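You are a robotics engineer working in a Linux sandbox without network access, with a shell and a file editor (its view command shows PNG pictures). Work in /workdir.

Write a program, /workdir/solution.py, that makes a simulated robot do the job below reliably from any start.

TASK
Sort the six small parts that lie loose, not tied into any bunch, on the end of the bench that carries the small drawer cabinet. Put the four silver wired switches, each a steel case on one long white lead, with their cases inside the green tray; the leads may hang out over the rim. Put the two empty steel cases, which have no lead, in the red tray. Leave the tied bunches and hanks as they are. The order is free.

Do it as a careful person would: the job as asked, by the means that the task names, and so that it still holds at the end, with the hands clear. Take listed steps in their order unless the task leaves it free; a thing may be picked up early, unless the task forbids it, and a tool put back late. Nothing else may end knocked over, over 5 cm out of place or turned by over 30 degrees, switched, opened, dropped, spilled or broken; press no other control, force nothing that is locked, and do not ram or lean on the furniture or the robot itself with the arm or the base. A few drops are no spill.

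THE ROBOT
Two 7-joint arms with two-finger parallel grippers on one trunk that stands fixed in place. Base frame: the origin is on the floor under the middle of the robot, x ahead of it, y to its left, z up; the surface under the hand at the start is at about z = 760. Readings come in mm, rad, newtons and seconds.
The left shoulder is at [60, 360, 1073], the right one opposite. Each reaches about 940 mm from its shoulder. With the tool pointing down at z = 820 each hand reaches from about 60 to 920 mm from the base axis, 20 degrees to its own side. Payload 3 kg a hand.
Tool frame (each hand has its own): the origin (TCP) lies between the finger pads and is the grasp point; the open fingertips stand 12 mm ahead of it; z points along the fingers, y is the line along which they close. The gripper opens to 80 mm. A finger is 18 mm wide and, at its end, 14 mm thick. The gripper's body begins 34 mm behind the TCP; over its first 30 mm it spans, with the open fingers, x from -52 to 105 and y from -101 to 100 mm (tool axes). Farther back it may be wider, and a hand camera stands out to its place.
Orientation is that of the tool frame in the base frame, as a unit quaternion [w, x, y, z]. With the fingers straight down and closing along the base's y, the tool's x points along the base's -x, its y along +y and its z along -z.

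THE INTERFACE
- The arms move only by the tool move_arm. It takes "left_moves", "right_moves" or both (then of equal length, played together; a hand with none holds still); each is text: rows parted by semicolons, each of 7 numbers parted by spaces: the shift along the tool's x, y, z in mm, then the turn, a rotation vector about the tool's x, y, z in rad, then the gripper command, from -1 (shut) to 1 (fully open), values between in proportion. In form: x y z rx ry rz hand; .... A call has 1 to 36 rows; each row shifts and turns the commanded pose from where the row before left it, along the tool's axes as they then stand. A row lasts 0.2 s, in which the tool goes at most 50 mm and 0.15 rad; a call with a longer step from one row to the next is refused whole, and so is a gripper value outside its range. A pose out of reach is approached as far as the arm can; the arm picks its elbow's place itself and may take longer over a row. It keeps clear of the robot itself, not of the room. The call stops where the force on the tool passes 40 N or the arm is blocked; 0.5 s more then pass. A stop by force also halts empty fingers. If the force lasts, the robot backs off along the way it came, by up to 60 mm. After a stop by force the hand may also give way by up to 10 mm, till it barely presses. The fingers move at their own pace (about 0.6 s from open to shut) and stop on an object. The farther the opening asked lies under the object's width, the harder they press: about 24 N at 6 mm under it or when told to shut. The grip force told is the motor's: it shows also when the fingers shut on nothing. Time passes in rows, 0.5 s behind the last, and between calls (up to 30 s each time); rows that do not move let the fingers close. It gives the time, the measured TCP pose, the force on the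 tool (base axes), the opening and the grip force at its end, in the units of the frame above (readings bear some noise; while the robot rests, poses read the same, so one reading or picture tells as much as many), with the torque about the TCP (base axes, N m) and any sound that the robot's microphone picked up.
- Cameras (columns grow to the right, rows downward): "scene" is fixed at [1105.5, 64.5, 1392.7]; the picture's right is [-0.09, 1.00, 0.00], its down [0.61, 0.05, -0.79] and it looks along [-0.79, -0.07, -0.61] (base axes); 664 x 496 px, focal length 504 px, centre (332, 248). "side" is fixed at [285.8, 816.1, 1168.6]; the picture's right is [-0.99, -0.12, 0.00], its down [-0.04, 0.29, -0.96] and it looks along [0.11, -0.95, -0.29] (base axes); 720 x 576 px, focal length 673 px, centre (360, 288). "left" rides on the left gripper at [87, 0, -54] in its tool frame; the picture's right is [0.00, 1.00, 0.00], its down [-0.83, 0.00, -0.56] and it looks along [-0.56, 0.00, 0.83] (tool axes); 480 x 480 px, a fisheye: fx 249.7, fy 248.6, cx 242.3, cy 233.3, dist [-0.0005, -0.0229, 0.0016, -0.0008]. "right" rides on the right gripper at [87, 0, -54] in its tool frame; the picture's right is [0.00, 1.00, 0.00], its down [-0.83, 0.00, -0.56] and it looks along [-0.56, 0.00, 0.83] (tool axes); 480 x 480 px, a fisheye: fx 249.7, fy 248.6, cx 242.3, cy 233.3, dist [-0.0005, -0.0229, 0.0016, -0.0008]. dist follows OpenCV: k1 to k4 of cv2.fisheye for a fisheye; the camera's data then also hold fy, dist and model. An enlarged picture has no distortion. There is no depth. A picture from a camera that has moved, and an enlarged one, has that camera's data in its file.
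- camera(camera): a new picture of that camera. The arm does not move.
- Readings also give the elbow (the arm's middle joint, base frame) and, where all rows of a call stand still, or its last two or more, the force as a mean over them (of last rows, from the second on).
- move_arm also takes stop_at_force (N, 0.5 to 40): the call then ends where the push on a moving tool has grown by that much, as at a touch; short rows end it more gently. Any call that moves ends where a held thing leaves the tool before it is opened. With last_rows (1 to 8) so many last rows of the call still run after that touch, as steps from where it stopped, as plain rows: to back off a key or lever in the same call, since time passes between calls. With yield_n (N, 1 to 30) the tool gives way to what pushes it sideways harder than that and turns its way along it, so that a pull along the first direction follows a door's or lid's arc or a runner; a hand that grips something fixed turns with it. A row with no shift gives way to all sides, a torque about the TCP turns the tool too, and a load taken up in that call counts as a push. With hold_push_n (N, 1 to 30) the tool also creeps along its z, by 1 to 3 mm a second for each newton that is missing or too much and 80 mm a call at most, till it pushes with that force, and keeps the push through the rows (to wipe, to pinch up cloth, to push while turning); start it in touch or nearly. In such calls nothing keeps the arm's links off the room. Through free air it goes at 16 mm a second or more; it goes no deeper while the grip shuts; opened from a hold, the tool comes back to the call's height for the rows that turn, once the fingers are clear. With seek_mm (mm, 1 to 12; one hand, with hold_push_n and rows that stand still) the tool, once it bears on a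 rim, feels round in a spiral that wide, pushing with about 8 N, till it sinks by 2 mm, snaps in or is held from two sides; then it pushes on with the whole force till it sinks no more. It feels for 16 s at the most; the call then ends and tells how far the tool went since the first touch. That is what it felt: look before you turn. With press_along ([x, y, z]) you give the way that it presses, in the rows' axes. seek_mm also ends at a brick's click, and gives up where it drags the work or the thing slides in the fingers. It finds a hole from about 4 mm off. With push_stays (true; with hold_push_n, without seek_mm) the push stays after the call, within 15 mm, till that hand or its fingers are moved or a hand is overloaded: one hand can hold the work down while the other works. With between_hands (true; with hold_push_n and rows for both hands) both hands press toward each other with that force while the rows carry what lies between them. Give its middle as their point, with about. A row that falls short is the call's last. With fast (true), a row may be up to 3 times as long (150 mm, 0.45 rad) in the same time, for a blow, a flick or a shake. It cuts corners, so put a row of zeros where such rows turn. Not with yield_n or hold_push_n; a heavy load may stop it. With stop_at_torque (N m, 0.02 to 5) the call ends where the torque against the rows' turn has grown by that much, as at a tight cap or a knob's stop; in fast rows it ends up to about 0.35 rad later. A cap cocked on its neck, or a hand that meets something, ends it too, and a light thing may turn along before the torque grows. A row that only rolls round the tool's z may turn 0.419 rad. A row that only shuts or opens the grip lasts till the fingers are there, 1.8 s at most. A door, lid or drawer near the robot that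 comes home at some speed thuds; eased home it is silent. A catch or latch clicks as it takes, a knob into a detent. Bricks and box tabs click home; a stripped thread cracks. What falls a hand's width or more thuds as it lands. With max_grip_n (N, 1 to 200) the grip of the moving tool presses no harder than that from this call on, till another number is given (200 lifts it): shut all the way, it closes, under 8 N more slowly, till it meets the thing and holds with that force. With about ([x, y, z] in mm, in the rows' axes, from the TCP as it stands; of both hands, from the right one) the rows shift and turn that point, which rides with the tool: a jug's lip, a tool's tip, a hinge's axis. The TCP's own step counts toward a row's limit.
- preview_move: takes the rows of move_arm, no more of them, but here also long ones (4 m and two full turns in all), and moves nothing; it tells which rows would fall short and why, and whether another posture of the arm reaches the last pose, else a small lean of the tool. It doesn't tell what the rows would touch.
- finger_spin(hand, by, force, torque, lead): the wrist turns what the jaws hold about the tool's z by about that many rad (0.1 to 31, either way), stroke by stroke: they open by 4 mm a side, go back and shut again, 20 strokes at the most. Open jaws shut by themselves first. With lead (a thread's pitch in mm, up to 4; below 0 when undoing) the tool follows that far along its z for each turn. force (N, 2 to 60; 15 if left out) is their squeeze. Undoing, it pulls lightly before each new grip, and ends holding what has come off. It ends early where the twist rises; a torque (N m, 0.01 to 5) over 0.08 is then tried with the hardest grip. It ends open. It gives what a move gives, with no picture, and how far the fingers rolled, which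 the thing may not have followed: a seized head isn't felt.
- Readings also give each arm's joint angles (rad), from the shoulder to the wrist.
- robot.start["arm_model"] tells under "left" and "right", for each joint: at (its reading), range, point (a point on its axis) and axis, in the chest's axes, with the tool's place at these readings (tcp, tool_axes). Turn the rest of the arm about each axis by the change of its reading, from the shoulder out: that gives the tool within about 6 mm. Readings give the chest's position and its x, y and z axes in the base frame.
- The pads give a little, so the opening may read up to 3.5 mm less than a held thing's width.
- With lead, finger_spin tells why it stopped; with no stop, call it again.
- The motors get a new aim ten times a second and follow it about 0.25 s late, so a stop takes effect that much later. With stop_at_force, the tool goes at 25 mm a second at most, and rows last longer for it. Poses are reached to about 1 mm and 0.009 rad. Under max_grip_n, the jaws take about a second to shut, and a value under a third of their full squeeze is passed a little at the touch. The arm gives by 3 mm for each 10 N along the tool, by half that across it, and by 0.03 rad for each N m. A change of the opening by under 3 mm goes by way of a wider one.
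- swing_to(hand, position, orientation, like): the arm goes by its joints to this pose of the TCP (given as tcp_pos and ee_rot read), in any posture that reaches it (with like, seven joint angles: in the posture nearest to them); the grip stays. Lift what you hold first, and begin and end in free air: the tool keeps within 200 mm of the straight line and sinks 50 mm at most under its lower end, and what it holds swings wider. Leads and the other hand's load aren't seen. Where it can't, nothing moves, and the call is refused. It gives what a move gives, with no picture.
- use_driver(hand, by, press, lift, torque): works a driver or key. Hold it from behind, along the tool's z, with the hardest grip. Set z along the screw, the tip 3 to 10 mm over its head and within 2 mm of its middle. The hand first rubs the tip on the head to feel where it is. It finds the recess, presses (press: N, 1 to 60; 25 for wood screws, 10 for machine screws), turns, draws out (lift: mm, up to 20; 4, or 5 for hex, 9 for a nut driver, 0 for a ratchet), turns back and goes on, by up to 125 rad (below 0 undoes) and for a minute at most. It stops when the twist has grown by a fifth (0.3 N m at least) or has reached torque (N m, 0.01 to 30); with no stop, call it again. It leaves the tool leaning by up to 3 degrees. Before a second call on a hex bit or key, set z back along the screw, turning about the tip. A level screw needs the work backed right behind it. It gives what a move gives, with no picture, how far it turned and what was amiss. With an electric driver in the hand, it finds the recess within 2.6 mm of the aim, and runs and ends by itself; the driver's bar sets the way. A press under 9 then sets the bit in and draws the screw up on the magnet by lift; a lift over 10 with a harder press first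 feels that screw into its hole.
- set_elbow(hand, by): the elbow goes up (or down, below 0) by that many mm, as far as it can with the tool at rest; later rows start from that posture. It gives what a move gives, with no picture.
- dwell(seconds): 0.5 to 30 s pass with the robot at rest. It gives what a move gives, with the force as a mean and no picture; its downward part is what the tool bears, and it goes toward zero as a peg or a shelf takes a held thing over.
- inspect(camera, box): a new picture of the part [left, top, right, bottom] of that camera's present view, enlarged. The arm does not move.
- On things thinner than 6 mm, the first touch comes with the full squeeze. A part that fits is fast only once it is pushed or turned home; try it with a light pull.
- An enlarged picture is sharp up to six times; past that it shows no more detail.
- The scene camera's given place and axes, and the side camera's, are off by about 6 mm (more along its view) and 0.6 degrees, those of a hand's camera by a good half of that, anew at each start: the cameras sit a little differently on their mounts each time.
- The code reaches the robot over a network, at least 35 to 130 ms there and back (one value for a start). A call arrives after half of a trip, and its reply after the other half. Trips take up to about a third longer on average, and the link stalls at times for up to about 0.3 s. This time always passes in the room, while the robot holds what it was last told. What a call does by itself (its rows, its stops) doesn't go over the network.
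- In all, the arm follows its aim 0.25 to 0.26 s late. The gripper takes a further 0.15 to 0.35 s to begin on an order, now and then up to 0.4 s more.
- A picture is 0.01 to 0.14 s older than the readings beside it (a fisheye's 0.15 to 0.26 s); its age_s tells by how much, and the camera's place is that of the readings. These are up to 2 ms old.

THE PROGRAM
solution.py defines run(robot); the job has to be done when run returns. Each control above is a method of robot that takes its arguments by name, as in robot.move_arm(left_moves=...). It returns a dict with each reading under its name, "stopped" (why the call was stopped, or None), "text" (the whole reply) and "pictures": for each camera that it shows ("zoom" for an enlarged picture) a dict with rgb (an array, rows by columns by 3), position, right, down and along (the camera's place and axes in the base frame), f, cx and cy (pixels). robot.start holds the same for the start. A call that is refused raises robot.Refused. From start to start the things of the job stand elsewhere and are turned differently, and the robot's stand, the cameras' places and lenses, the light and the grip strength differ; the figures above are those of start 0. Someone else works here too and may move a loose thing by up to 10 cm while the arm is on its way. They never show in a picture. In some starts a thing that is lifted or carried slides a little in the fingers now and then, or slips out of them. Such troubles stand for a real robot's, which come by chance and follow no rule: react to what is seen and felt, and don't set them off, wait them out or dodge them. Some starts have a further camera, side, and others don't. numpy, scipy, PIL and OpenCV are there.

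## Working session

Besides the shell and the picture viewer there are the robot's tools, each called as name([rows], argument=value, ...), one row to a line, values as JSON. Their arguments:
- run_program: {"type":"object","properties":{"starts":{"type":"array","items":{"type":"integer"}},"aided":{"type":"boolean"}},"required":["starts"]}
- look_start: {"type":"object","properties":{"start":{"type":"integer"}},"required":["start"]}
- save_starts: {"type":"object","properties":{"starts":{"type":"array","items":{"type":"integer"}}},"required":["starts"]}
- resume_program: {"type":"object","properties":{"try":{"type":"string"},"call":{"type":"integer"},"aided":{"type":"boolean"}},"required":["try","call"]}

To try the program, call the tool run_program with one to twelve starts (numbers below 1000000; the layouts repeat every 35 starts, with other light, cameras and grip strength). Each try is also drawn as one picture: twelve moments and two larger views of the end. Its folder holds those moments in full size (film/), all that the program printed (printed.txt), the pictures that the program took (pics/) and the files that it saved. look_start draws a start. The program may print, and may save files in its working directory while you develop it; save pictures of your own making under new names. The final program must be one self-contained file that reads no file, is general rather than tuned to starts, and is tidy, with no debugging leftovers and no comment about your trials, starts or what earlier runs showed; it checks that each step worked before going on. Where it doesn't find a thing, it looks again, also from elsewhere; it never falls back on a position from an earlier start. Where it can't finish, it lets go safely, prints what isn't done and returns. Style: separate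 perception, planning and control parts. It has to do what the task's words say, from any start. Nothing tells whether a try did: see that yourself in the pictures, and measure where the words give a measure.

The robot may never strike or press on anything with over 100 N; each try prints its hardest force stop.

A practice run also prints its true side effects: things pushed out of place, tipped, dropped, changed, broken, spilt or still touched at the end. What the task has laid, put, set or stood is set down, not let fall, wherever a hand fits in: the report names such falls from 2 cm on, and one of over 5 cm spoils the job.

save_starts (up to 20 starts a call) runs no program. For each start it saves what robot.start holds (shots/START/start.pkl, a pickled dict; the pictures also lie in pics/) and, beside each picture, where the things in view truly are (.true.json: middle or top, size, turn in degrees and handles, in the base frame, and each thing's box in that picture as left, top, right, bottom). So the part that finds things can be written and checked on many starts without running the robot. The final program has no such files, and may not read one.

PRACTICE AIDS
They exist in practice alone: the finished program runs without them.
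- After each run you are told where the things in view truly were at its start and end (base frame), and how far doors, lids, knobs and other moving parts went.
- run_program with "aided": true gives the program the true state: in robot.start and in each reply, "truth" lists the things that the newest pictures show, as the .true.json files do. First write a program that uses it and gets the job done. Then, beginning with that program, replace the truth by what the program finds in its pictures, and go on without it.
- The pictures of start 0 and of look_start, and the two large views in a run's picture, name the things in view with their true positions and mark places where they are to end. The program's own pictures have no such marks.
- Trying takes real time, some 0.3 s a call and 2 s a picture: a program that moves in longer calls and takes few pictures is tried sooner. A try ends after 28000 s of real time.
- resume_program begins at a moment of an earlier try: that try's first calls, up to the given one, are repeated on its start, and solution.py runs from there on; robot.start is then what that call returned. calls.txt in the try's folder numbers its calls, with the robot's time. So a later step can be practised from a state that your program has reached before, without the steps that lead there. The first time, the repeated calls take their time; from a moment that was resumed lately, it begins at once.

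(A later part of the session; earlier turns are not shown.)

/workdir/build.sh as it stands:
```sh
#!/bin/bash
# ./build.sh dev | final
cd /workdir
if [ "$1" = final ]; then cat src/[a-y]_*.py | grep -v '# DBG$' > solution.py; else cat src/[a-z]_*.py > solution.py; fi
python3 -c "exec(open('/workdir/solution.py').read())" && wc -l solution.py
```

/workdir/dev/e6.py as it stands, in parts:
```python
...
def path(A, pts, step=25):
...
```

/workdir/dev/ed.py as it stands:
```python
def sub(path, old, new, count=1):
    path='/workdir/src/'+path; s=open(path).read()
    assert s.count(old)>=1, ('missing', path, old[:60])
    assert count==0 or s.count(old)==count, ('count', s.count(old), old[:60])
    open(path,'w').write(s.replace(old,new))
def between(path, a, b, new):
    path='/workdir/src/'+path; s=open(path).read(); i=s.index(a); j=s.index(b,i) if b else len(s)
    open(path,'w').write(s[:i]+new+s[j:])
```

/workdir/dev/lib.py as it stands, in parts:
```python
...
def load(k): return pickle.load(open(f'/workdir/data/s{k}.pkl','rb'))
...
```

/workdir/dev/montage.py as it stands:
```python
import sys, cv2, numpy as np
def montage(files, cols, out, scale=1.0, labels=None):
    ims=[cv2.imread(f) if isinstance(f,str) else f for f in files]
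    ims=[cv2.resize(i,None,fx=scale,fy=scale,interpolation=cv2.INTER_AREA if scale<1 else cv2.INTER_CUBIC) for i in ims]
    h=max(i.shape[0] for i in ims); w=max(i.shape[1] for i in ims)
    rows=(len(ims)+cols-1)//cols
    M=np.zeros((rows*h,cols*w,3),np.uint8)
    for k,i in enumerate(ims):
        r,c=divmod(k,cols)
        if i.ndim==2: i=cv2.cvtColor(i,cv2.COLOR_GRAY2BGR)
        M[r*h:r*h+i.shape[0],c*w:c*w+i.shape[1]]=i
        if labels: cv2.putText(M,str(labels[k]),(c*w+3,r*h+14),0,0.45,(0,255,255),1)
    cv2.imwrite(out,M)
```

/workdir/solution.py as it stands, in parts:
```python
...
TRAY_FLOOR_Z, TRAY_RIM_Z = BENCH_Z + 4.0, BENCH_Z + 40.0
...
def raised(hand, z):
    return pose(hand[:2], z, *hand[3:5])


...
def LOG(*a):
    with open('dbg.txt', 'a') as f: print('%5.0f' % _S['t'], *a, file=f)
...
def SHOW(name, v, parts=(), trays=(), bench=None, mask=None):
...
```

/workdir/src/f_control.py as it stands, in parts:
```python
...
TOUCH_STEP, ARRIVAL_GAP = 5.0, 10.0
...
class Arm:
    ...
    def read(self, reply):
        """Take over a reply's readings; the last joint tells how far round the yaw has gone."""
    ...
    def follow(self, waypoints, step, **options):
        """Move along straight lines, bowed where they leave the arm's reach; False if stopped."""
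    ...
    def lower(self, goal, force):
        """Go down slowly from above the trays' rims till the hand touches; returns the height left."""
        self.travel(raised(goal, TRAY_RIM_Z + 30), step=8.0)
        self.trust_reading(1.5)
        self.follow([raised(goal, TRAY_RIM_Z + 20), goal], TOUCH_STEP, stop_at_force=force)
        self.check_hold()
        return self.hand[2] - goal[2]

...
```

```bash
cd /workdir; grep -B3 -A1 "  stop" runs/024*/dbg.txt | cut -c18-240; grep "swing\|resync" runs/024*/dbg.txt | cut -c14-220 | head -12; grep -c swing runs/024*/dbg.txt | tr '\n' ' '; grep -h "placed" runs/024*/dbg.txt | awk '{gsub(/[\[\],]/," "); printf "%s ", $NF}'; echo;  grep -B3 SETBACK runs/024_start72/dbg.txt | cut -c1-200
```

```text
dbg.txt-  278   plan left green grasp 0.00 [569.92  11.44 773.    -2.51   0.     0.  ] 36 place 0.86 [319.14  74.18 776.    -0.69   0.     0.  ]
dbg.txt-  291   picked [571.9   11.2  772.8   -2.52   0.     0.  ] 23.1 -0.6 [0.127, 0.761, 0.471]
dbg.txt-  301 028 glance  | [299,114]g(-1,1,0d) 
dbg.txt:  310    stop left [319.7   75.   776.7   -0.69   0.     0.01] 23.1 stopped in row 12 (left hand): the force on the tool passed its limit at 40 N (the readings are from after the stop); th []
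dbg.txt-  310   placed [319.7   75.   776.7   -0.69   0.     0.01] 23.1 [0.368, 0.312, 0.326]
t70/dbg.txt:   98    swing right [212.47 -70.85 966.93   2.44   0.25   0.  ] [212.   -70.9  967.     2.44   0.25  -0.  ] [1.925, -0.641, -0.761, 2.798, -0.754, 1.1, -0.696]
t70/dbg.txt:  103    swing right [ 321.5  -162.25  966.93   -0.7     0.25    0.  ] [ 321.7  -162.7   967.     -0.7     0.25    0.  ] [-0.133, -0.607, 0.703, 2.8, 0.712, 1.07, 0.73]
t78/dbg.txt:   12    swing left [322.93 -47.16 966.21  -2.42   0.25   0.  ] [323.1  -47.4  966.1   -2.42   0.25  -0.  ] [0.522, -0.009, 0.541, 2.367, -0.316, 0.864, -1.141]
t82/dbg.txt:  151    swing right [369.2  -59.28 967.37  -0.64   0.25   0.  ] [369.5  -59.2  967.6   -0.64   0.25   0.  ] [0.192, -0.18, 0.506, 2.529, 0.431, 0.876, 1.031]
t84/dbg.txt:  108    swing right [339.71 -57.15 967.32  -0.57   0.25   0.  ] [340.2  -56.7  967.6   -0.57   0.25  -0.  ] [0.18, -0.248, 0.572, 2.581, 0.485, 0.897, 0.977]
t88/dbg.txt:   51    swing right [ 371.17 -156.35  967.4    -0.8     0.25    0.  ] [ 370.9  -157.    967.7    -0.81    0.25    0.  ] [-0.164, -0.419, 0.667, 2.691, 0.613, 0.967, 0.855]
runs/024_start70/dbg.txt:2 runs/024_start71/dbg.txt:0 runs/024_start72/dbg.txt:0 runs/024_start78/dbg.txt:1 runs/024_start80/dbg.txt:0 runs/024_start82/dbg.txt:1 runs/024_start84/dbg.txt:1 runs/024_start88/dbg.txt:1 0.71 2.524 0.354 0.305 0.278 0.384 0.415 0.112 0.412 0.257 0.326 0.81 0.075 0.354 0.349 0.145 0.33 0.113 0.565 0.55 0.007 0.0 0.044 0.058 0.314 0.36 0.522 0.316 0.063 0.442 0.377 0.293 0.565 0.222 0.473 0.241 0.707 0.588 0.363 0.538 0.724 0.456 -0.044 0.305 0.045 0.654 0.152 0.047 
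  376   costs [('g', [343.0, 59.0], 0.2)]
  379   examine [350.5  48. ] [ 9. 19.] score 0.29 grain 0.00 clarity 0.86
  379 039 close  |  
  379 SETBACK no part lies where one was seen
```

```bash
cd /workdir; cat > /tmp/e.py <<'E'
exec(open('/workdir/dev/ed.py').read())
sub('f_control.py', '''        self.follow([raised(goal, TRAY_RIM_Z + 20), goal], TOUCH_STEP, stop_at_force=force)
''', '''        heights = np.r_[TRAY_RIM_Z + 20, goal[2] + np.linspace(14, 0, 8)]
        self.follow([raised(goal, z) for z in heights], TOUCH_STEP, stop_at_force=force)
''')
E
python3 /tmp/e.py; ./build.sh final; cp solution.py dev/final_v2.py; awk 'length>118{print FILENAME": "FNR": "length}' solution.py; grep -c "DBG\|LOG(\|SHOW(\|truth" solution.py; sed -n '/^FULL_OPENING/,/def picture/p' solution.py
```

```text
1261 solution.py
0
FULL_OPENING = 80.0
ROW_SHIFT, ROW_TURN, ROWS_PER_CALL = 48.0, 0.13, 36
TOUCH_STEP, ARRIVAL_GAP = 5.0, 10.0
MAX_TWIST = 0.6
GIVE = 0.3  # mm per newton along the tool
FINGERS_DOWN = Rotation.from_euler("Y", np.pi)


class Setback(Exception):
    """A step did not work, and the bench has to be looked at afresh."""


def tool_axes(hand):
    return Rotation.from_euler("ZYX", hand[..., 3:]) * FINGERS_DOWN


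def pose_gap(first, second):
    return norm((first - second) * [1, 1, 1, 100, 100, 100])


def divided(path, step):
    """A path with poses put in between, so that no step is too long or turns too far."""
    poses = [path[0]]
    for goal in path[1:]:
        change = goal - poses[-1]
        count = int(max(norm(change[:3]) / step, norm(change[3:]) / ROW_TURN)) + 1
        poses.extend(np.linspace(poses[-1], goal, count + 1)[1:])
    return np.array(poses)


class Arm:
    """One arm with its gripper and its camera."""

    def __init__(self, robot, side):
        self.robot, self.side, self.reach = robot, side, Reach(side)
        self.opening, self.holding = FULL_OPENING, False
        self.sight_error, self.calibrated = np.zeros(3), False
        self.read(robot.dwell(seconds=0.5))
        self.command = self.hand
        self.lens, self.lens_tcp, self.lens_axes = self.picture(), self.hand[:3], self.axes
        looking = tool_axes(pose([0, 0], 0, 0, LOOK_LEAN))
        self.camera_offset = (looking * self.axes.inv()).apply(self.lens["position"] - self.hand[:3])

    def read(self, reply):
        """Take over a reply's readings; the last joint tells how far round the yaw has gone."""
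        position = np.array(reply[f"{self.side}_tcp_pos"], float)
        self.axes = Rotation.from_quat(np.roll(reply[f"{self.side}_ee_rot"], -1))
        self.width, self.push = reply[f"{self.side}_width"], reply[f"{self.side}_wrist_force"][2]
        yaw, lean, roll = (self.axes * FINGERS_DOWN).as_euler("ZYX")
        self.joints = reply[f"{self.side}_joint angles"]
        rough = self.reach.bearing(position[:2]) + self.reach.sign * self.joints[6]
        self.hand = np.r_[position, rough + wrap(yaw - rough), lean, roll]

    def play(self, rows, **options):
        """Run rows of shifts and turns; False if the robot stopped short."""
        grip = 2 * self.opening / FULL_OPENING - 1
        for first in range(0, len(rows), ROWS_PER_CALL):
            text = ";".join(" ".join(f"{v:.4f}" for v in (*row, grip)) for row in rows[first:first + ROWS_PER_CALL])
            reply = self.robot.move_arm(**{f"{self.side}_moves": text}, **options)
            self.read(reply)
            if reply["stopped"]:
                return False
        return True

    def follow(self, waypoints, step, **options):
        """Move along straight lines, bowed where they leave the arm's reach; False if stopped."""
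        path = divided([self.command, *waypoints], step)
        if step > TOUCH_STEP:
            path[1:-1, :2] += self.reach.correction(path[1:-1])
            path = divided(path, ROW_SHIFT)
        axes = tool_axes(path)
        rows = np.c_[axes[:-1].inv().apply(np.diff(path[:, :3], axis=0)), (axes[:-1].inv() * axes[1:]).as_rotvec()]
        finished = self.play(rows, **options)
        passed = np.linspace(path[:-1], path[1:], 50).reshape(-1, 6)
        self.command = path[-1] if finished else passed[pose_gap(passed, self.hand).argmin()]
        self.trust_reading(ARRIVAL_GAP)
        return finished

    def trust_reading(self, gap):
        """Rows count from the commanded pose; take the measured one for it where the two have parted."""
        if pose_gap(self.command, self.hand) > gap:
            self.command = self.hand

    def travel(self, *waypoints, step=40.0):
        """Move through free air, and make sure that the hand arrives with what it holds."""
        finished = self.follow(waypoints, step)
        self.check_hold()
        if finished and pose_gap(waypoints[-1], self.hand) > ARRIVAL_GAP:
            self.follow(waypoints[-1:], step)
        if pose_gap(waypoints[-1], self.hand) > ARRIVAL_GAP:
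            raise Setback("the hand did not get where it should")

    def lower(self, goal, force):
        """Go down slowly from above the trays' rims till the hand touches; returns the height left."""
        self.travel(raised(goal, TRAY_RIM_Z + 30), step=8.0)
        self.trust_reading(1.5)
        heights = np.r_[TRAY_RIM_Z + 20, goal[2] + np.linspace(14, 0, 8)]
        self.follow([raised(goal, z) for z in heights], TOUCH_STEP, stop_at_force=force)
        self.check_hold()
        return self.hand[2] - goal[2]

    def rise(self, z, step=30.0):
        if self.hand[2] < z - ARRIVAL_GAP:
            self.follow([raised(self.command, z)], step)

    def set_opening(self, opening):
        """Move the fingers, after lifting their tips just clear of what they press on."""
        if self.push > 1.5:
            self.follow([raised(self.command, self.command[2] + min(GIVE * self.push + 0.4, 2.5))], TOUCH_STEP)
        self.opening, self.holding = opening, False
        self.play([np.zeros(6)] * 2)

    def shut(self):
        self.set_opening(0.0)
        self.holding = self.width > CASE_HEIGHT / 2

    def release(self):
        self.set_opening(self.width + 2 * RELEASE_GAP + 1)
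        self.rise(CLEAR_Z, step=15.0)

    def set_down(self):
        """Put the held part on whatever lies below it."""
        self.follow([raised(self.command, BENCH_Z + FINGER_AHEAD)], TOUCH_STEP, stop_at_force=4.0)
        self.release()

    def check_hold(self):
        if self.holding and self.width < CASE_HEIGHT / 2:
            self.holding = False
            raise Setback("the part slipped out of the fingers")

    def swing_upright(self, goal):
        """Make a wide move by the joints, since straight moves let the elbow creep sideways."""
        posture = self.reach.upright_posture(goal)
        if max(abs(self.joints[2]), abs(posture[0] - self.joints[0])) < MAX_TWIST:
            return
        self.rise(SWING_Z)
        goal = raised(goal, max(goal[2], SWING_Z))
        with suppress(self.robot.Refused):
            self.read(self.robot.swing_to(hand=self.side, position=goal[:3].tolist(), like=posture,
                                          orientation=np.roll(tool_axes(goal).as_quat(), 1).tolist()))
            self.command = self.hand

    def go_over(self, goal):
        """Reach a pose while keeping above the trays; empty fingers open to clear the camera's view."""
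        self.rise(CLEAR_Z)
        if not self.holding:
            self.opening = FULL_OPENING
            self.swing_upright(goal)
        self.travel(goal)

    def park(self):
        """Move to the side, out of the other arm's way."""
        rest = pose([380.0, 520.0 * self.reach.sign], HANGING_Z, 0.0)
        if pose_gap(rest, self.hand) > ARRIVAL_GAP:
            self.go_over(rest)

    def hover(self, point, z, yaw=None):
        """Put the camera at height z above a point, without lowering a held part."""
        if self.holding:
            z = max(z, self.hand[2] + self.camera_offset[2])
        self.go_over(self.reach.viewpoint(point, z, self.camera_offset, self.command[3] if yaw is None else yaw))

    def picture(self):
```

run_program(starts=[20,21,22,23,24])

```text
start 20: the program ran to its end; ended at 397 s after 247 calls; force stops 0; side effects: none; picture: runs/025_start20/film.png
truly, at the start (base frame, mm): steel case middle [401.0, -194.0, 764.0], turned 128.0 degrees; red parts tray top [271.0, -147.0, 763.0], turned -175.0 degrees; steel case middle [823.0, -214.0, 764.0], turned 6.0 degrees; wired switch middle [508.0, 11.0, 764.0], turned 21.0 degrees; green parts tray top [323.0, 28.0, 763.0], turned -22.0 degrees; wired switch middle [486.0, -121.0, 764.0], turned -14.0 degrees; wired switch middle [459.0, 103.0, 765.0], turned 18.0 degrees; wired switch middle [540.0, -55.0, 764.0], turned -38.0 degrees; long switch bunch middle [607.0, -393.0, 780.0], turned -90.0 degrees; switch lead middle [635.0, 86.0, 776.0]; long switch bunch middle [704.0, -458.0, 786.0], turned -90.0 degrees; long switch bunch middle [599.0, -499.0, 779.0], turned -90.0 degrees; thin green wire hank middle [721.0, -338.0, 772.0], turned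 -90.0 degrees; long switch bunch middle [574.0, -582.0, 777.0], turned -90.0 degrees; switch lead middle [609.0, -113.0, 765.0]; switch lead middle [462.0, -34.0, 764.0]
truly, at the end (base frame, mm): steel case middle [286.0, -171.0, 768.0], turned -173.0 degrees; red parts tray top [272.0, -147.0, 763.0], turned -175.0 degrees; steel case middle [271.0, -126.0, 768.0], turned 1.0 degrees; wired switch middle [335.0, 45.0, 773.0], turned 139.0 degrees; green parts tray top [323.0, 28.0, 763.0], turned -22.0 degrees; wired switch middle [366.0, 7.0, 770.0], turned 69.0 degrees; wired switch middle [292.0, 24.0, 768.0], turned -77.0 degrees; wired switch middle [273.0, 46.0, 768.0], turned -112.0 degrees; parts tray middle [272.0, -147.0, 780.0], turned -175.0 degrees; switch lead middle [437.0, -3.0, 794.0]; green cord middle [417.0, -720.0, 810.0]; long switch bunch middle [574.0, -582.0, 777.0], turned -90.0 degrees; switch lead middle [401.0, 20.0, 783.0]; long switch bunch middle [599.0, -499.0, 779.0], turned -90.0 degrees; white sleeve bunch middle [439.0, -746.0, 817.0], turned -76.0 degrees; parts tray middle [323.0, 28.0, 780.0], turned -22.0 degrees
truly, parts that move: second right small parts cabinet drawer slides from 0 (shut) to 125 (open) mm: 0 at the start, 0 to 0 on the way, 0 at the end; third right small parts cabinet drawer slides from 0 (shut) to 125 (open) mm: 0 at the start, 0 to 0 on the way, 0 at the end; bottom right small parts cabinet drawer slides from 0 (shut) to 125 (open) mm: 0 at the start, 0 to 0 on the way, 0 at the end; second third small parts cabinet drawer slides from 0 (shut) to 125 (open) mm: 0 at the start, 0 to 0 on the way, 0 at the end; third third small parts cabinet drawer slides from 0 (shut) to 125 (open) mm: 0 at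 the start, 0 to 0 on the way, 0 at the end; bottom third small parts cabinet drawer slides from 0 (shut) to 125 (open) mm: 0 at the start, 0 to 0 on the way, 0 at the end
Done: 4 of 4 wired switches were set down in the green tray; the last look made out 4 of them.
Done: 2 of 2 empty cases were set down in the red tray; the last look made out 2 of them.

start 21: the program ran to its end; ended at 422 s after 253 calls; force stops 0; side effects: none; picture: runs/025_start21/film.png
truly, at the start (base frame, mm): steel case middle [723.0, -153.0, 764.0], turned 16.0 degrees; red parts tray top [272.0, -159.0, 763.0], turned 8.0 degrees; steel case middle [434.0, -207.0, 764.0], turned -131.0 degrees; wired switch middle [510.0, 160.0, 764.0], turned -177.0 degrees; green parts tray top [267.0, 28.0, 763.0], turned -88.0 degrees; wired switch middle [563.0, 126.0, 764.0], turned -157.0 degrees; wired switch middle [388.0, 1.0, 764.0], turned -111.0 degrees; wired switch middle [559.0, -147.0, 764.0], turned 84.0 degrees; switch lead middle [544.0, 59.0, 765.0]; switch lead middle [519.0, -26.0, 763.0]; switch lead middle [389.0, -142.0, 793.0]; switch lead middle [568.0, -58.0, 765.0]; long switch bunch middle [607.0, -393.0, 780.0], turned -90.0 degrees; parts tray middle [272.0, -159.0, 780.0], turned 8.0 degrees; parts tray middle [267.0, 28.0, 780.0], turned -88.0 degrees; long switch bunch middle [599.0, -499.0, 779.0], turned -90.0 degrees
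truly, at the end (base frame, mm): steel case middle [281.0, -127.0, 768.0], turned 7.0 degrees; red parts tray top [271.0, -159.0, 763.0], turned 8.0 degrees; steel case middle [286.0, -184.0, 768.0], turned -173.0 degrees; wired switch middle [231.0, 45.0, 770.0], turned -92.0 degrees; green parts tray top [266.0, 27.0, 763.0], turned -88.0 degrees; wired switch middle [267.0, 56.0, 771.0], turned -137.0 degrees; wired switch middle [231.0, -5.0, 769.0], turned -80.0 degrees; wired switch middle [266.0, 26.0, 768.0], turned -45.0 degrees; switch lead middle [319.0, -115.0, 795.0]; parts tray middle [271.0, -159.0, 780.0], turned 8.0 degrees; green cord middle [417.0, -720.0, 810.0]; long switch bunch middle [574.0, -582.0, 777.0], turned -90.0 degrees; long switch bunch middle [599.0, -499.0, 779.0], turned -90.0 degrees; white sleeve bunch middle [439.0, -746.0, 817.0], turned -76.0 degrees; switch lead middle [410.0, 39.0, 786.0]; parts tray middle [266.0, 27.0, 780.0], turned -88.0 degrees
truly, parts that move: second right small parts cabinet drawer slides from 0 (shut) to 125 (open) mm: 0 at the start, 0 to 0 on the way, 0 at the end; third right small parts cabinet drawer slides from 0 (shut) to 125 (open) mm: 0 at the start, 0 to 0 on the way, 0 at the end; second third small parts cabinet drawer slides from 0 (shut) to 125 (open) mm: 0 at the start, 0 to 0 on the way, 0 at the end; third third small parts cabinet drawer slides from 0 (shut) to 125 (open) mm: 0 at the start, 0 to 0 on the way, 0 at the end; bottom right small parts cabinet drawer slides from 0 (shut) to 125 (open) mm: 0 at the start, 0 to 0 on the way, 0 at the end
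Done: 4 of 4 wired switches were set down in the green tray; the last look made out 4 of them.
Done: 2 of 2 empty cases were set down in the red tray; the last look made out 2 of them.

start 22: the program ran to its end; ended at 400 s after 256 calls; force stops 0; side effects: none; picture: runs/025_start22/film.png
truly, at the start (base frame, mm): steel case middle [532.0, -223.0, 764.0], turned -173.0 degrees; red parts tray top [342.0, -137.0, 763.0], turned 113.0 degrees; steel case middle [718.0, -92.0, 764.0], turned -48.0 degrees; wired switch middle [578.0, 85.0, 764.0], turned -20.0 degrees; green parts tray top [300.0, 80.0, 763.0], turned -90.0 degrees; wired switch middle [512.0, 73.0, 764.0], turned -47.0 degrees; wired switch middle [547.0, -53.0, 764.0], turned 39.0 degrees; wired switch middle [391.0, 73.0, 766.0], turned 6.0 degrees; long switch bunch middle [607.0, -393.0, 780.0], turned -90.0 degrees; thin green wire hank middle [721.0, -338.0, 772.0], turned -90.0 degrees; switch lead middle [728.0, 135.0, 763.0]; long switch bunch middle [704.0, -458.0, 786.0], turned -90.0 degrees; long switch bunch middle [599.0, -499.0, 779.0], turned -90.0 degrees; switch lead middle [444.0, -80.0, 763.0]; switch lead middle [525.0, -35.0, 762.0]; parts tray middle [342.0, -137.0, 780.0], turned 113.0 degrees
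truly, at the end (base frame, mm): steel case middle [311.0, -136.0, 768.0], turned 112.0 degrees; red parts tray top [341.0, -135.0, 763.0], turned 114.0 degrees; steel case middle [364.0, -111.0, 768.0], turned 113.0 degrees; wired switch middle [301.0, 46.0, 773.0], turned 12.0 degrees; green parts tray top [302.0, 79.0, 763.0], turned -90.0 degrees; wired switch middle [329.0, 117.0, 774.0], turned 125.0 degrees; wired switch middle [292.0, 104.0, 770.0], turned 135.0 degrees; wired switch middle [328.0, 77.0, 768.0], turned -5.0 degrees; parts tray middle [341.0, -135.0, 780.0], turned 114.0 degrees; switch lead middle [327.0, -5.0, 791.0]; green cord middle [417.0, -720.0, 810.0]; long switch bunch middle [574.0, -582.0, 777.0], turned -90.0 degrees; long switch bunch middle [599.0, -499.0, 779.0], turned -90.0 degrees; white sleeve bunch middle [439.0, -746.0, 817.0], turned -76.0 degrees; long switch bunch middle [607.0, -393.0, 780.0], turned -90.0 degrees; green cord middle [530.0, -690.0, 777.0]
truly, parts that move: second right small parts cabinet drawer slides from 0 (shut) to 125 (open) mm: 0 at the start, 0 to 0 on the way, 0 at the end; second third small parts cabinet drawer slides from 0 (shut) to 125 (open) mm: 0 at the start, 0 to 0 on the way, 0 at the end; third right small parts cabinet drawer slides from 0 (shut) to 125 (open) mm: 0 at the start, 0 to 0 on the way, 0 at the end; third third small parts cabinet drawer slides from 0 (shut) to 125 (open) mm: 0 at the start, 0 to 0 on the way, 0 at the end; bottom right small parts cabinet drawer slides from 0 (shut) to 125 (open) mm: 0 at the start, 0 to 0 on the way, 0 at the end; bottom third small parts cabinet drawer slides from 0 (shut) to 125 (open) mm: 0 at the start, 0 to 0 on the way, 0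 at the end
Done: 4 of 4 wired switches were set down in the green tray; the last look made out 4 of them.
Done: 2 of 2 empty cases were set down in the red tray; the last look made out 2 of them.

start 23: the program ran to its end; ended at 380 s after 236 calls; force stops 1, the hardest at 40 N; side effects: none; picture: runs/025_start23/film.png
truly, at the start (base frame, mm): steel case middle [470.0, -82.0, 764.0], turned -70.0 degrees; red parts tray top [323.0, -71.0, 763.0], turned -77.0 degrees; steel case middle [708.0, 9.0, 764.0], turned 136.0 degrees; wired switch middle [617.0, 125.0, 764.0], turned -113.0 degrees; green parts tray top [423.0, 126.0, 763.0], turned -135.0 degrees; wired switch middle [585.0, 208.0, 764.0], turned -63.0 degrees; wired switch middle [602.0, -57.0, 764.0], turned -111.0 degrees; wired switch middle [580.0, 13.0, 764.0], turned 89.0 degrees; switch lead middle [662.0, -207.0, 774.0]; thin green wire hank middle [771.0, -288.0, 772.0], turned -90.0 degrees; long switch bunch middle [657.0, -343.0, 780.0], turned -90.0 degrees; parts tray middle [423.0, 126.0, 780.0], turned -135.0 degrees; long switch bunch middle [754.0, -408.0, 786.0], turned -90.0 degrees; switch lead middle [653.0, -21.0, 763.0]; long switch bunch middle [649.0, -449.0, 779.0], turned -90.0 degrees; switch lead middle [585.0, 65.0, 766.0]
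truly, at the end (base frame, mm): steel case middle [353.0, -76.0, 768.0], turned -75.0 degrees; red parts tray top [323.0, -70.0, 763.0], turned -77.0 degrees; steel case middle [295.0, -65.0, 768.0], turned 104.0 degrees; wired switch middle [435.0, 140.0, 773.0], turned -74.0 degrees; green parts tray top [424.0, 125.0, 763.0], turned -135.0 degrees; wired switch middle [406.0, 134.0, 774.0], turned 63.0 degrees; wired switch middle [439.0, 89.0, 777.0], turned 56.0 degrees; wired switch middle [415.0, 71.0, 776.0], turned 157.0 degrees; green cord middle [467.0, -670.0, 810.0]; parts tray middle [323.0, -70.0, 780.0], turned -77.0 degrees; white sleeve bunch middle [489.0, -696.0, 817.0], turned -76.0 degrees; switch lead middle [543.0, 41.0, 781.0]; long switch bunch middle [624.0, -532.0, 777.0], turned -90.0 degrees; parts tray middle [424.0, 125.0, 780.0], turned -135.0 degrees; long switch bunch middle [640.0, -642.0, 781.0], turned -90.0 degrees; green cord middle [580.0, -640.0, 777.0]
truly, parts that move: third third small parts cabinet drawer slides from 0 (shut) to 125 (open) mm: 0 at the start, 0 to 0 on the way, 0 at the end; second third small parts cabinet drawer slides from 0 (shut) to 125 (open) mm: 0 at the start, 0 to 0 on the way, 0 at the end; third second small parts cabinet drawer slides from 0 (shut) to 125 (open) mm: 0 at the start, 0 to 0 on the way, 0 at the end; second second small parts cabinet drawer slides from 0 (shut) to 125 (open) mm: 0 at the start, 0 to 0 on the way, 0 at the end
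Done: 4 of 4 wired switches were set down in the green tray; the last look made out 4 of them.
Done: 2 of 2 empty cases were set down in the red tray; the last look made out 2 of them.

start 24: the program ran to its end; ended at 445 s after 280 calls; force stops 0; side effects: none; picture: runs/025_start24/film.png
truly, at the start (base frame, mm): steel case middle [401.0, -179.0, 764.0], turned -163.0 degrees; red parts tray top [297.0, -110.0, 763.0], turned -82.0 degrees; steel case middle [709.0, -147.0, 764.0], turned 50.0 degrees; wired switch middle [488.0, 219.0, 764.0], turned -164.0 degrees; green parts tray top [282.0, 189.0, 763.0], turned -179.0 degrees; wired switch middle [435.0, 116.0, 764.0], turned 157.0 degrees; wired switch middle [514.0, 107.0, 764.0], turned 26.0 degrees; wired switch middle [438.0, 10.0, 764.0], turned 32.0 degrees; switch lead middle [337.0, 147.0, 800.0]; switch lead middle [469.0, -64.0, 765.0]; long switch bunch middle [607.0, -343.0, 780.0], turned -90.0 degrees; switch lead middle [448.0, 86.0, 764.0]; thin green wire hank middle [721.0, -288.0, 772.0], turned -90.0 degrees; parts tray middle [282.0, 189.0, 780.0], turned -179.0 degrees; switch lead middle [500.0, 35.0, 763.0]; long switch bunch middle [704.0, -408.0, 786.0], turned -90.0 degrees
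truly, at the end (base frame, mm): steel case middle [271.0, -127.0, 768.0], turned -170.0 degrees; red parts tray top [297.0, -110.0, 763.0], turned -82.0 degrees; steel case middle [325.0, -120.0, 768.0], turned 99.0 degrees; wired switch middle [233.0, 190.0, 768.0], turned -68.0 degrees; green parts tray top [282.0, 190.0, 763.0], turned -179.0 degrees; wired switch middle [275.0, 184.0, 774.0], turned -145.0 degrees; wired switch middle [277.0, 224.0, 769.0], turned 179.0 degrees; wired switch middle [312.0, 190.0, 776.0], turned -106.0 degrees; green cord middle [417.0, -670.0, 810.0]; parts tray middle [297.0, -110.0, 780.0], turned -82.0 degrees; white sleeve bunch middle [439.0, -696.0, 817.0], turned -76.0 degrees; long switch bunch middle [574.0, -532.0, 777.0], turned -90.0 degrees; long switch bunch middle [599.0, -449.0, 779.0], turned -90.0 degrees; green cord middle [530.0, -640.0, 777.0]; long switch bunch middle [590.0, -642.0, 781.0], turned -90.0 degrees; switch lead middle [435.0, 107.0, 778.0]
truly, parts that move: second right small parts cabinet drawer slides from 0 (shut) to 125 (open) mm: 0 at the start, 0 to 0 on the way, 0 at the end; third right small parts cabinet drawer slides from 0 (shut) to 125 (open) mm: 0 at the start, 0 to 0 on the way, 0 at the end; second third small parts cabinet drawer slides from 0 (shut) to 125 (open) mm: 0 at the start, 0 to 0 on the way, 0 at the end; bottom right small parts cabinet drawer slides from 0 (shut) to 125 (open) mm: 0 at the start, 0 to 0 on the way, 0 at the end; third third small parts cabinet drawer slides from 0 (shut) to 125 (open) mm: 0 at the start, 0 to 0 on the way, 0 at the end
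Done: 4 of 4 wired switches were set down in the green tray; the last look made out 4 of them.
Done: 2 of 2 empty cases were set down in the red tray; the last look made out 2 of them.
```

```bash
cd /workdir; ls runs/025_start23 runs/025_start23/film | head -40
```

```text
runs/025_start23:
calls.txt
film
film.png
pics
printed.txt
solution.py

runs/025_start23/film:
00_0s.png
01_19s.png
02_48s.png
03_67s.png
04_90s.png
05_113s.png
06_148s.png
07_178s.png
08_210s.png
09_261s.png
10_330s.png
11_380s.png
```

View /workdir/runs/025_start23/film.png

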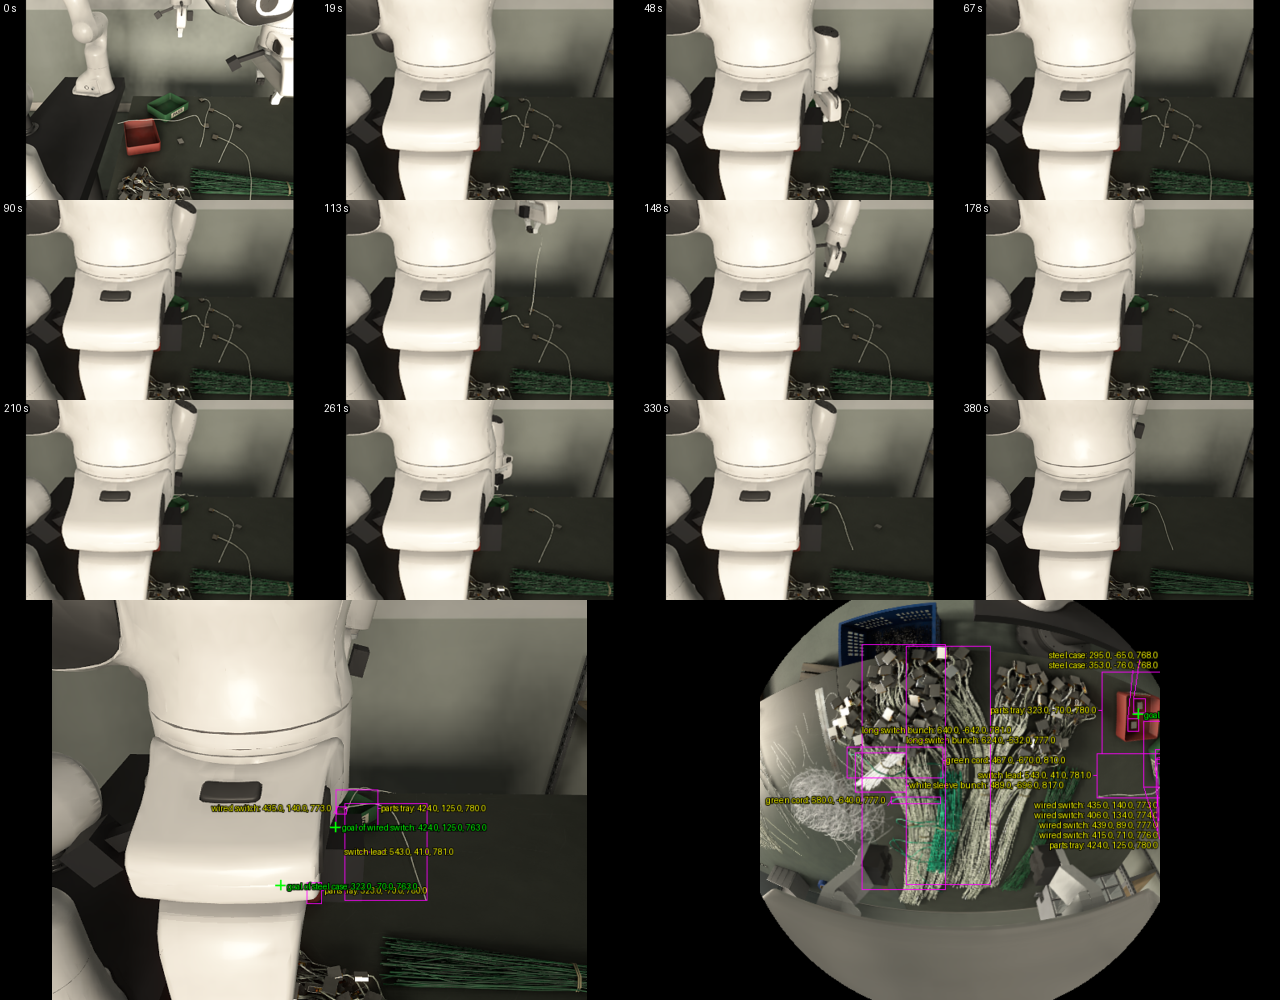

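```bash
cd /workdir; ls runs/025_start23/pics | head -12; for f in runs/025_start2*/pics/000_s*.json; do python3 -c "
import json,sys; d=json.load(open('$f')); print('$f'[9:16], '$f'[-10:], d.get('position'))"; done
cat > dev/ends.py <<'E'
import sys,glob,cv2; sys.path.insert(0,'/workdir/dev')
from montage import montage
ims=[];names=[]
runs=sorted(glob.glob('/workdir/runs/'+sys.argv[1]))
for k in (-2,-1):
    for r in runs:
        f=sorted(glob.glob(r+'/pics/*zoom*.png'))[k]; i=cv2.imread(f); s=int(sys.argv[2]) if len(sys.argv)>2 else 300
        ims.append(cv2.resize(i,None,fx=s/max(i.shape),fy=s/max(i.shape),interpolation=cv2.INTER_AREA)); names.append(r.split('start')[1])
montage(ims,len(runs),'/workdir/view/a.png',1,names)
E
python3 dev/ends.py '025*'
cat > dev/meas.py <<'E'
import sys, numpy as np
# lines: start | tray x y deg | x y z ; ...
for line in sys.stdin:
    if not line.strip(): continue
    name, tray, parts = line.split('|'); x, y, a = map(float, tray.split()); a = np.radians(a)
    P = np.array([list(map(float, p.split())) for p in parts.split(';')])
    d = P[:, :2] - [x, y]; u = np.abs(np.c_[d @ [np.cos(a), np.sin(a)], d @ [-np.sin(a), np.cos(a)]])
    print(name, 'least margin to inner floor edge %.0f mm, highest %.0f mm under rim' % (([68, 53] - u).min(), 800 - P[:, 2].max()))
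E
python3 dev/meas.py <<'E'
20g|323 28 -22|335 45 773;366 7 770;292 24 768;273 46 768
20r|272 -147 -175|286 -171 768;271 -126 768
21g|266 27 -88|231 45 770;267 56 771;231 -5 769;266 26 768
21r|271 -159 8|281 -127 768;286 -184 768
22g|302 79 -90|301 46 773;329 117 774;292 104 770;328 77 768
22r|341 -135 114|311 -136 768;364 -111 768
23g|424 125 -135|435 140 773;406 134 774;439 89 777;415 71 776
23r|323 -70 -77|353 -76 768;295 -65 768
24g|282 190 -179|233 190 768;275 184 774;277 224 769;312 190 776
24r|297 -110 -82|271 -127 768;325 -120 768
E
```

```text
000_left.json
000_left.png
000_right.json
000_right.png
000_scene.json
000_scene.png
000_side.json
000_side.png
002_left.json
002_left.png
004_right.json
004_right.png
start20 scene.json [1034.6, -69.1, 1615.3]
start20 _side.json [621.8, 702.9, 1284.7]
start21 scene.json [779.4, -634.1, 1438.3]
start21 _side.json [990.2, 920.6, 1322.9]
start22 scene.json [1043.5, -54.4, 1463.0]
start22 _side.json [562.4, 677.9, 1268.2]
start23 scene.json [421.1, -702.8, 1340.4]
start23 _side.json [1094.7, 317.2, 1282.4]
start24 scene.json [222.0, -580.3, 1537.8]
start24 _side.json [983.5, 700.5, 1102.4]
20g least margin to inner floor edge 15 mm, highest 27 mm under rim
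20r least margin to inner floor edge 28 mm, highest 32 mm under rim
21g least margin to inner floor edge 17 mm, highest 29 mm under rim
21r least margin to inner floor edge 23 mm, highest 32 mm under rim
22g least margin to inner floor edge 26 mm, highest 26 mm under rim
22r least margin to inner floor edge 22 mm, highest 32 mm under rim
23g least margin to inner floor edge 17 mm, highest 23 mm under rim
23r least margin to inner floor edge 25 mm, highest 32 mm under rim
24g least margin to inner floor edge 19 mm, highest 24 mm under rim
24r least margin to inner floor edge 25 mm, highest 32 mm under rim
```

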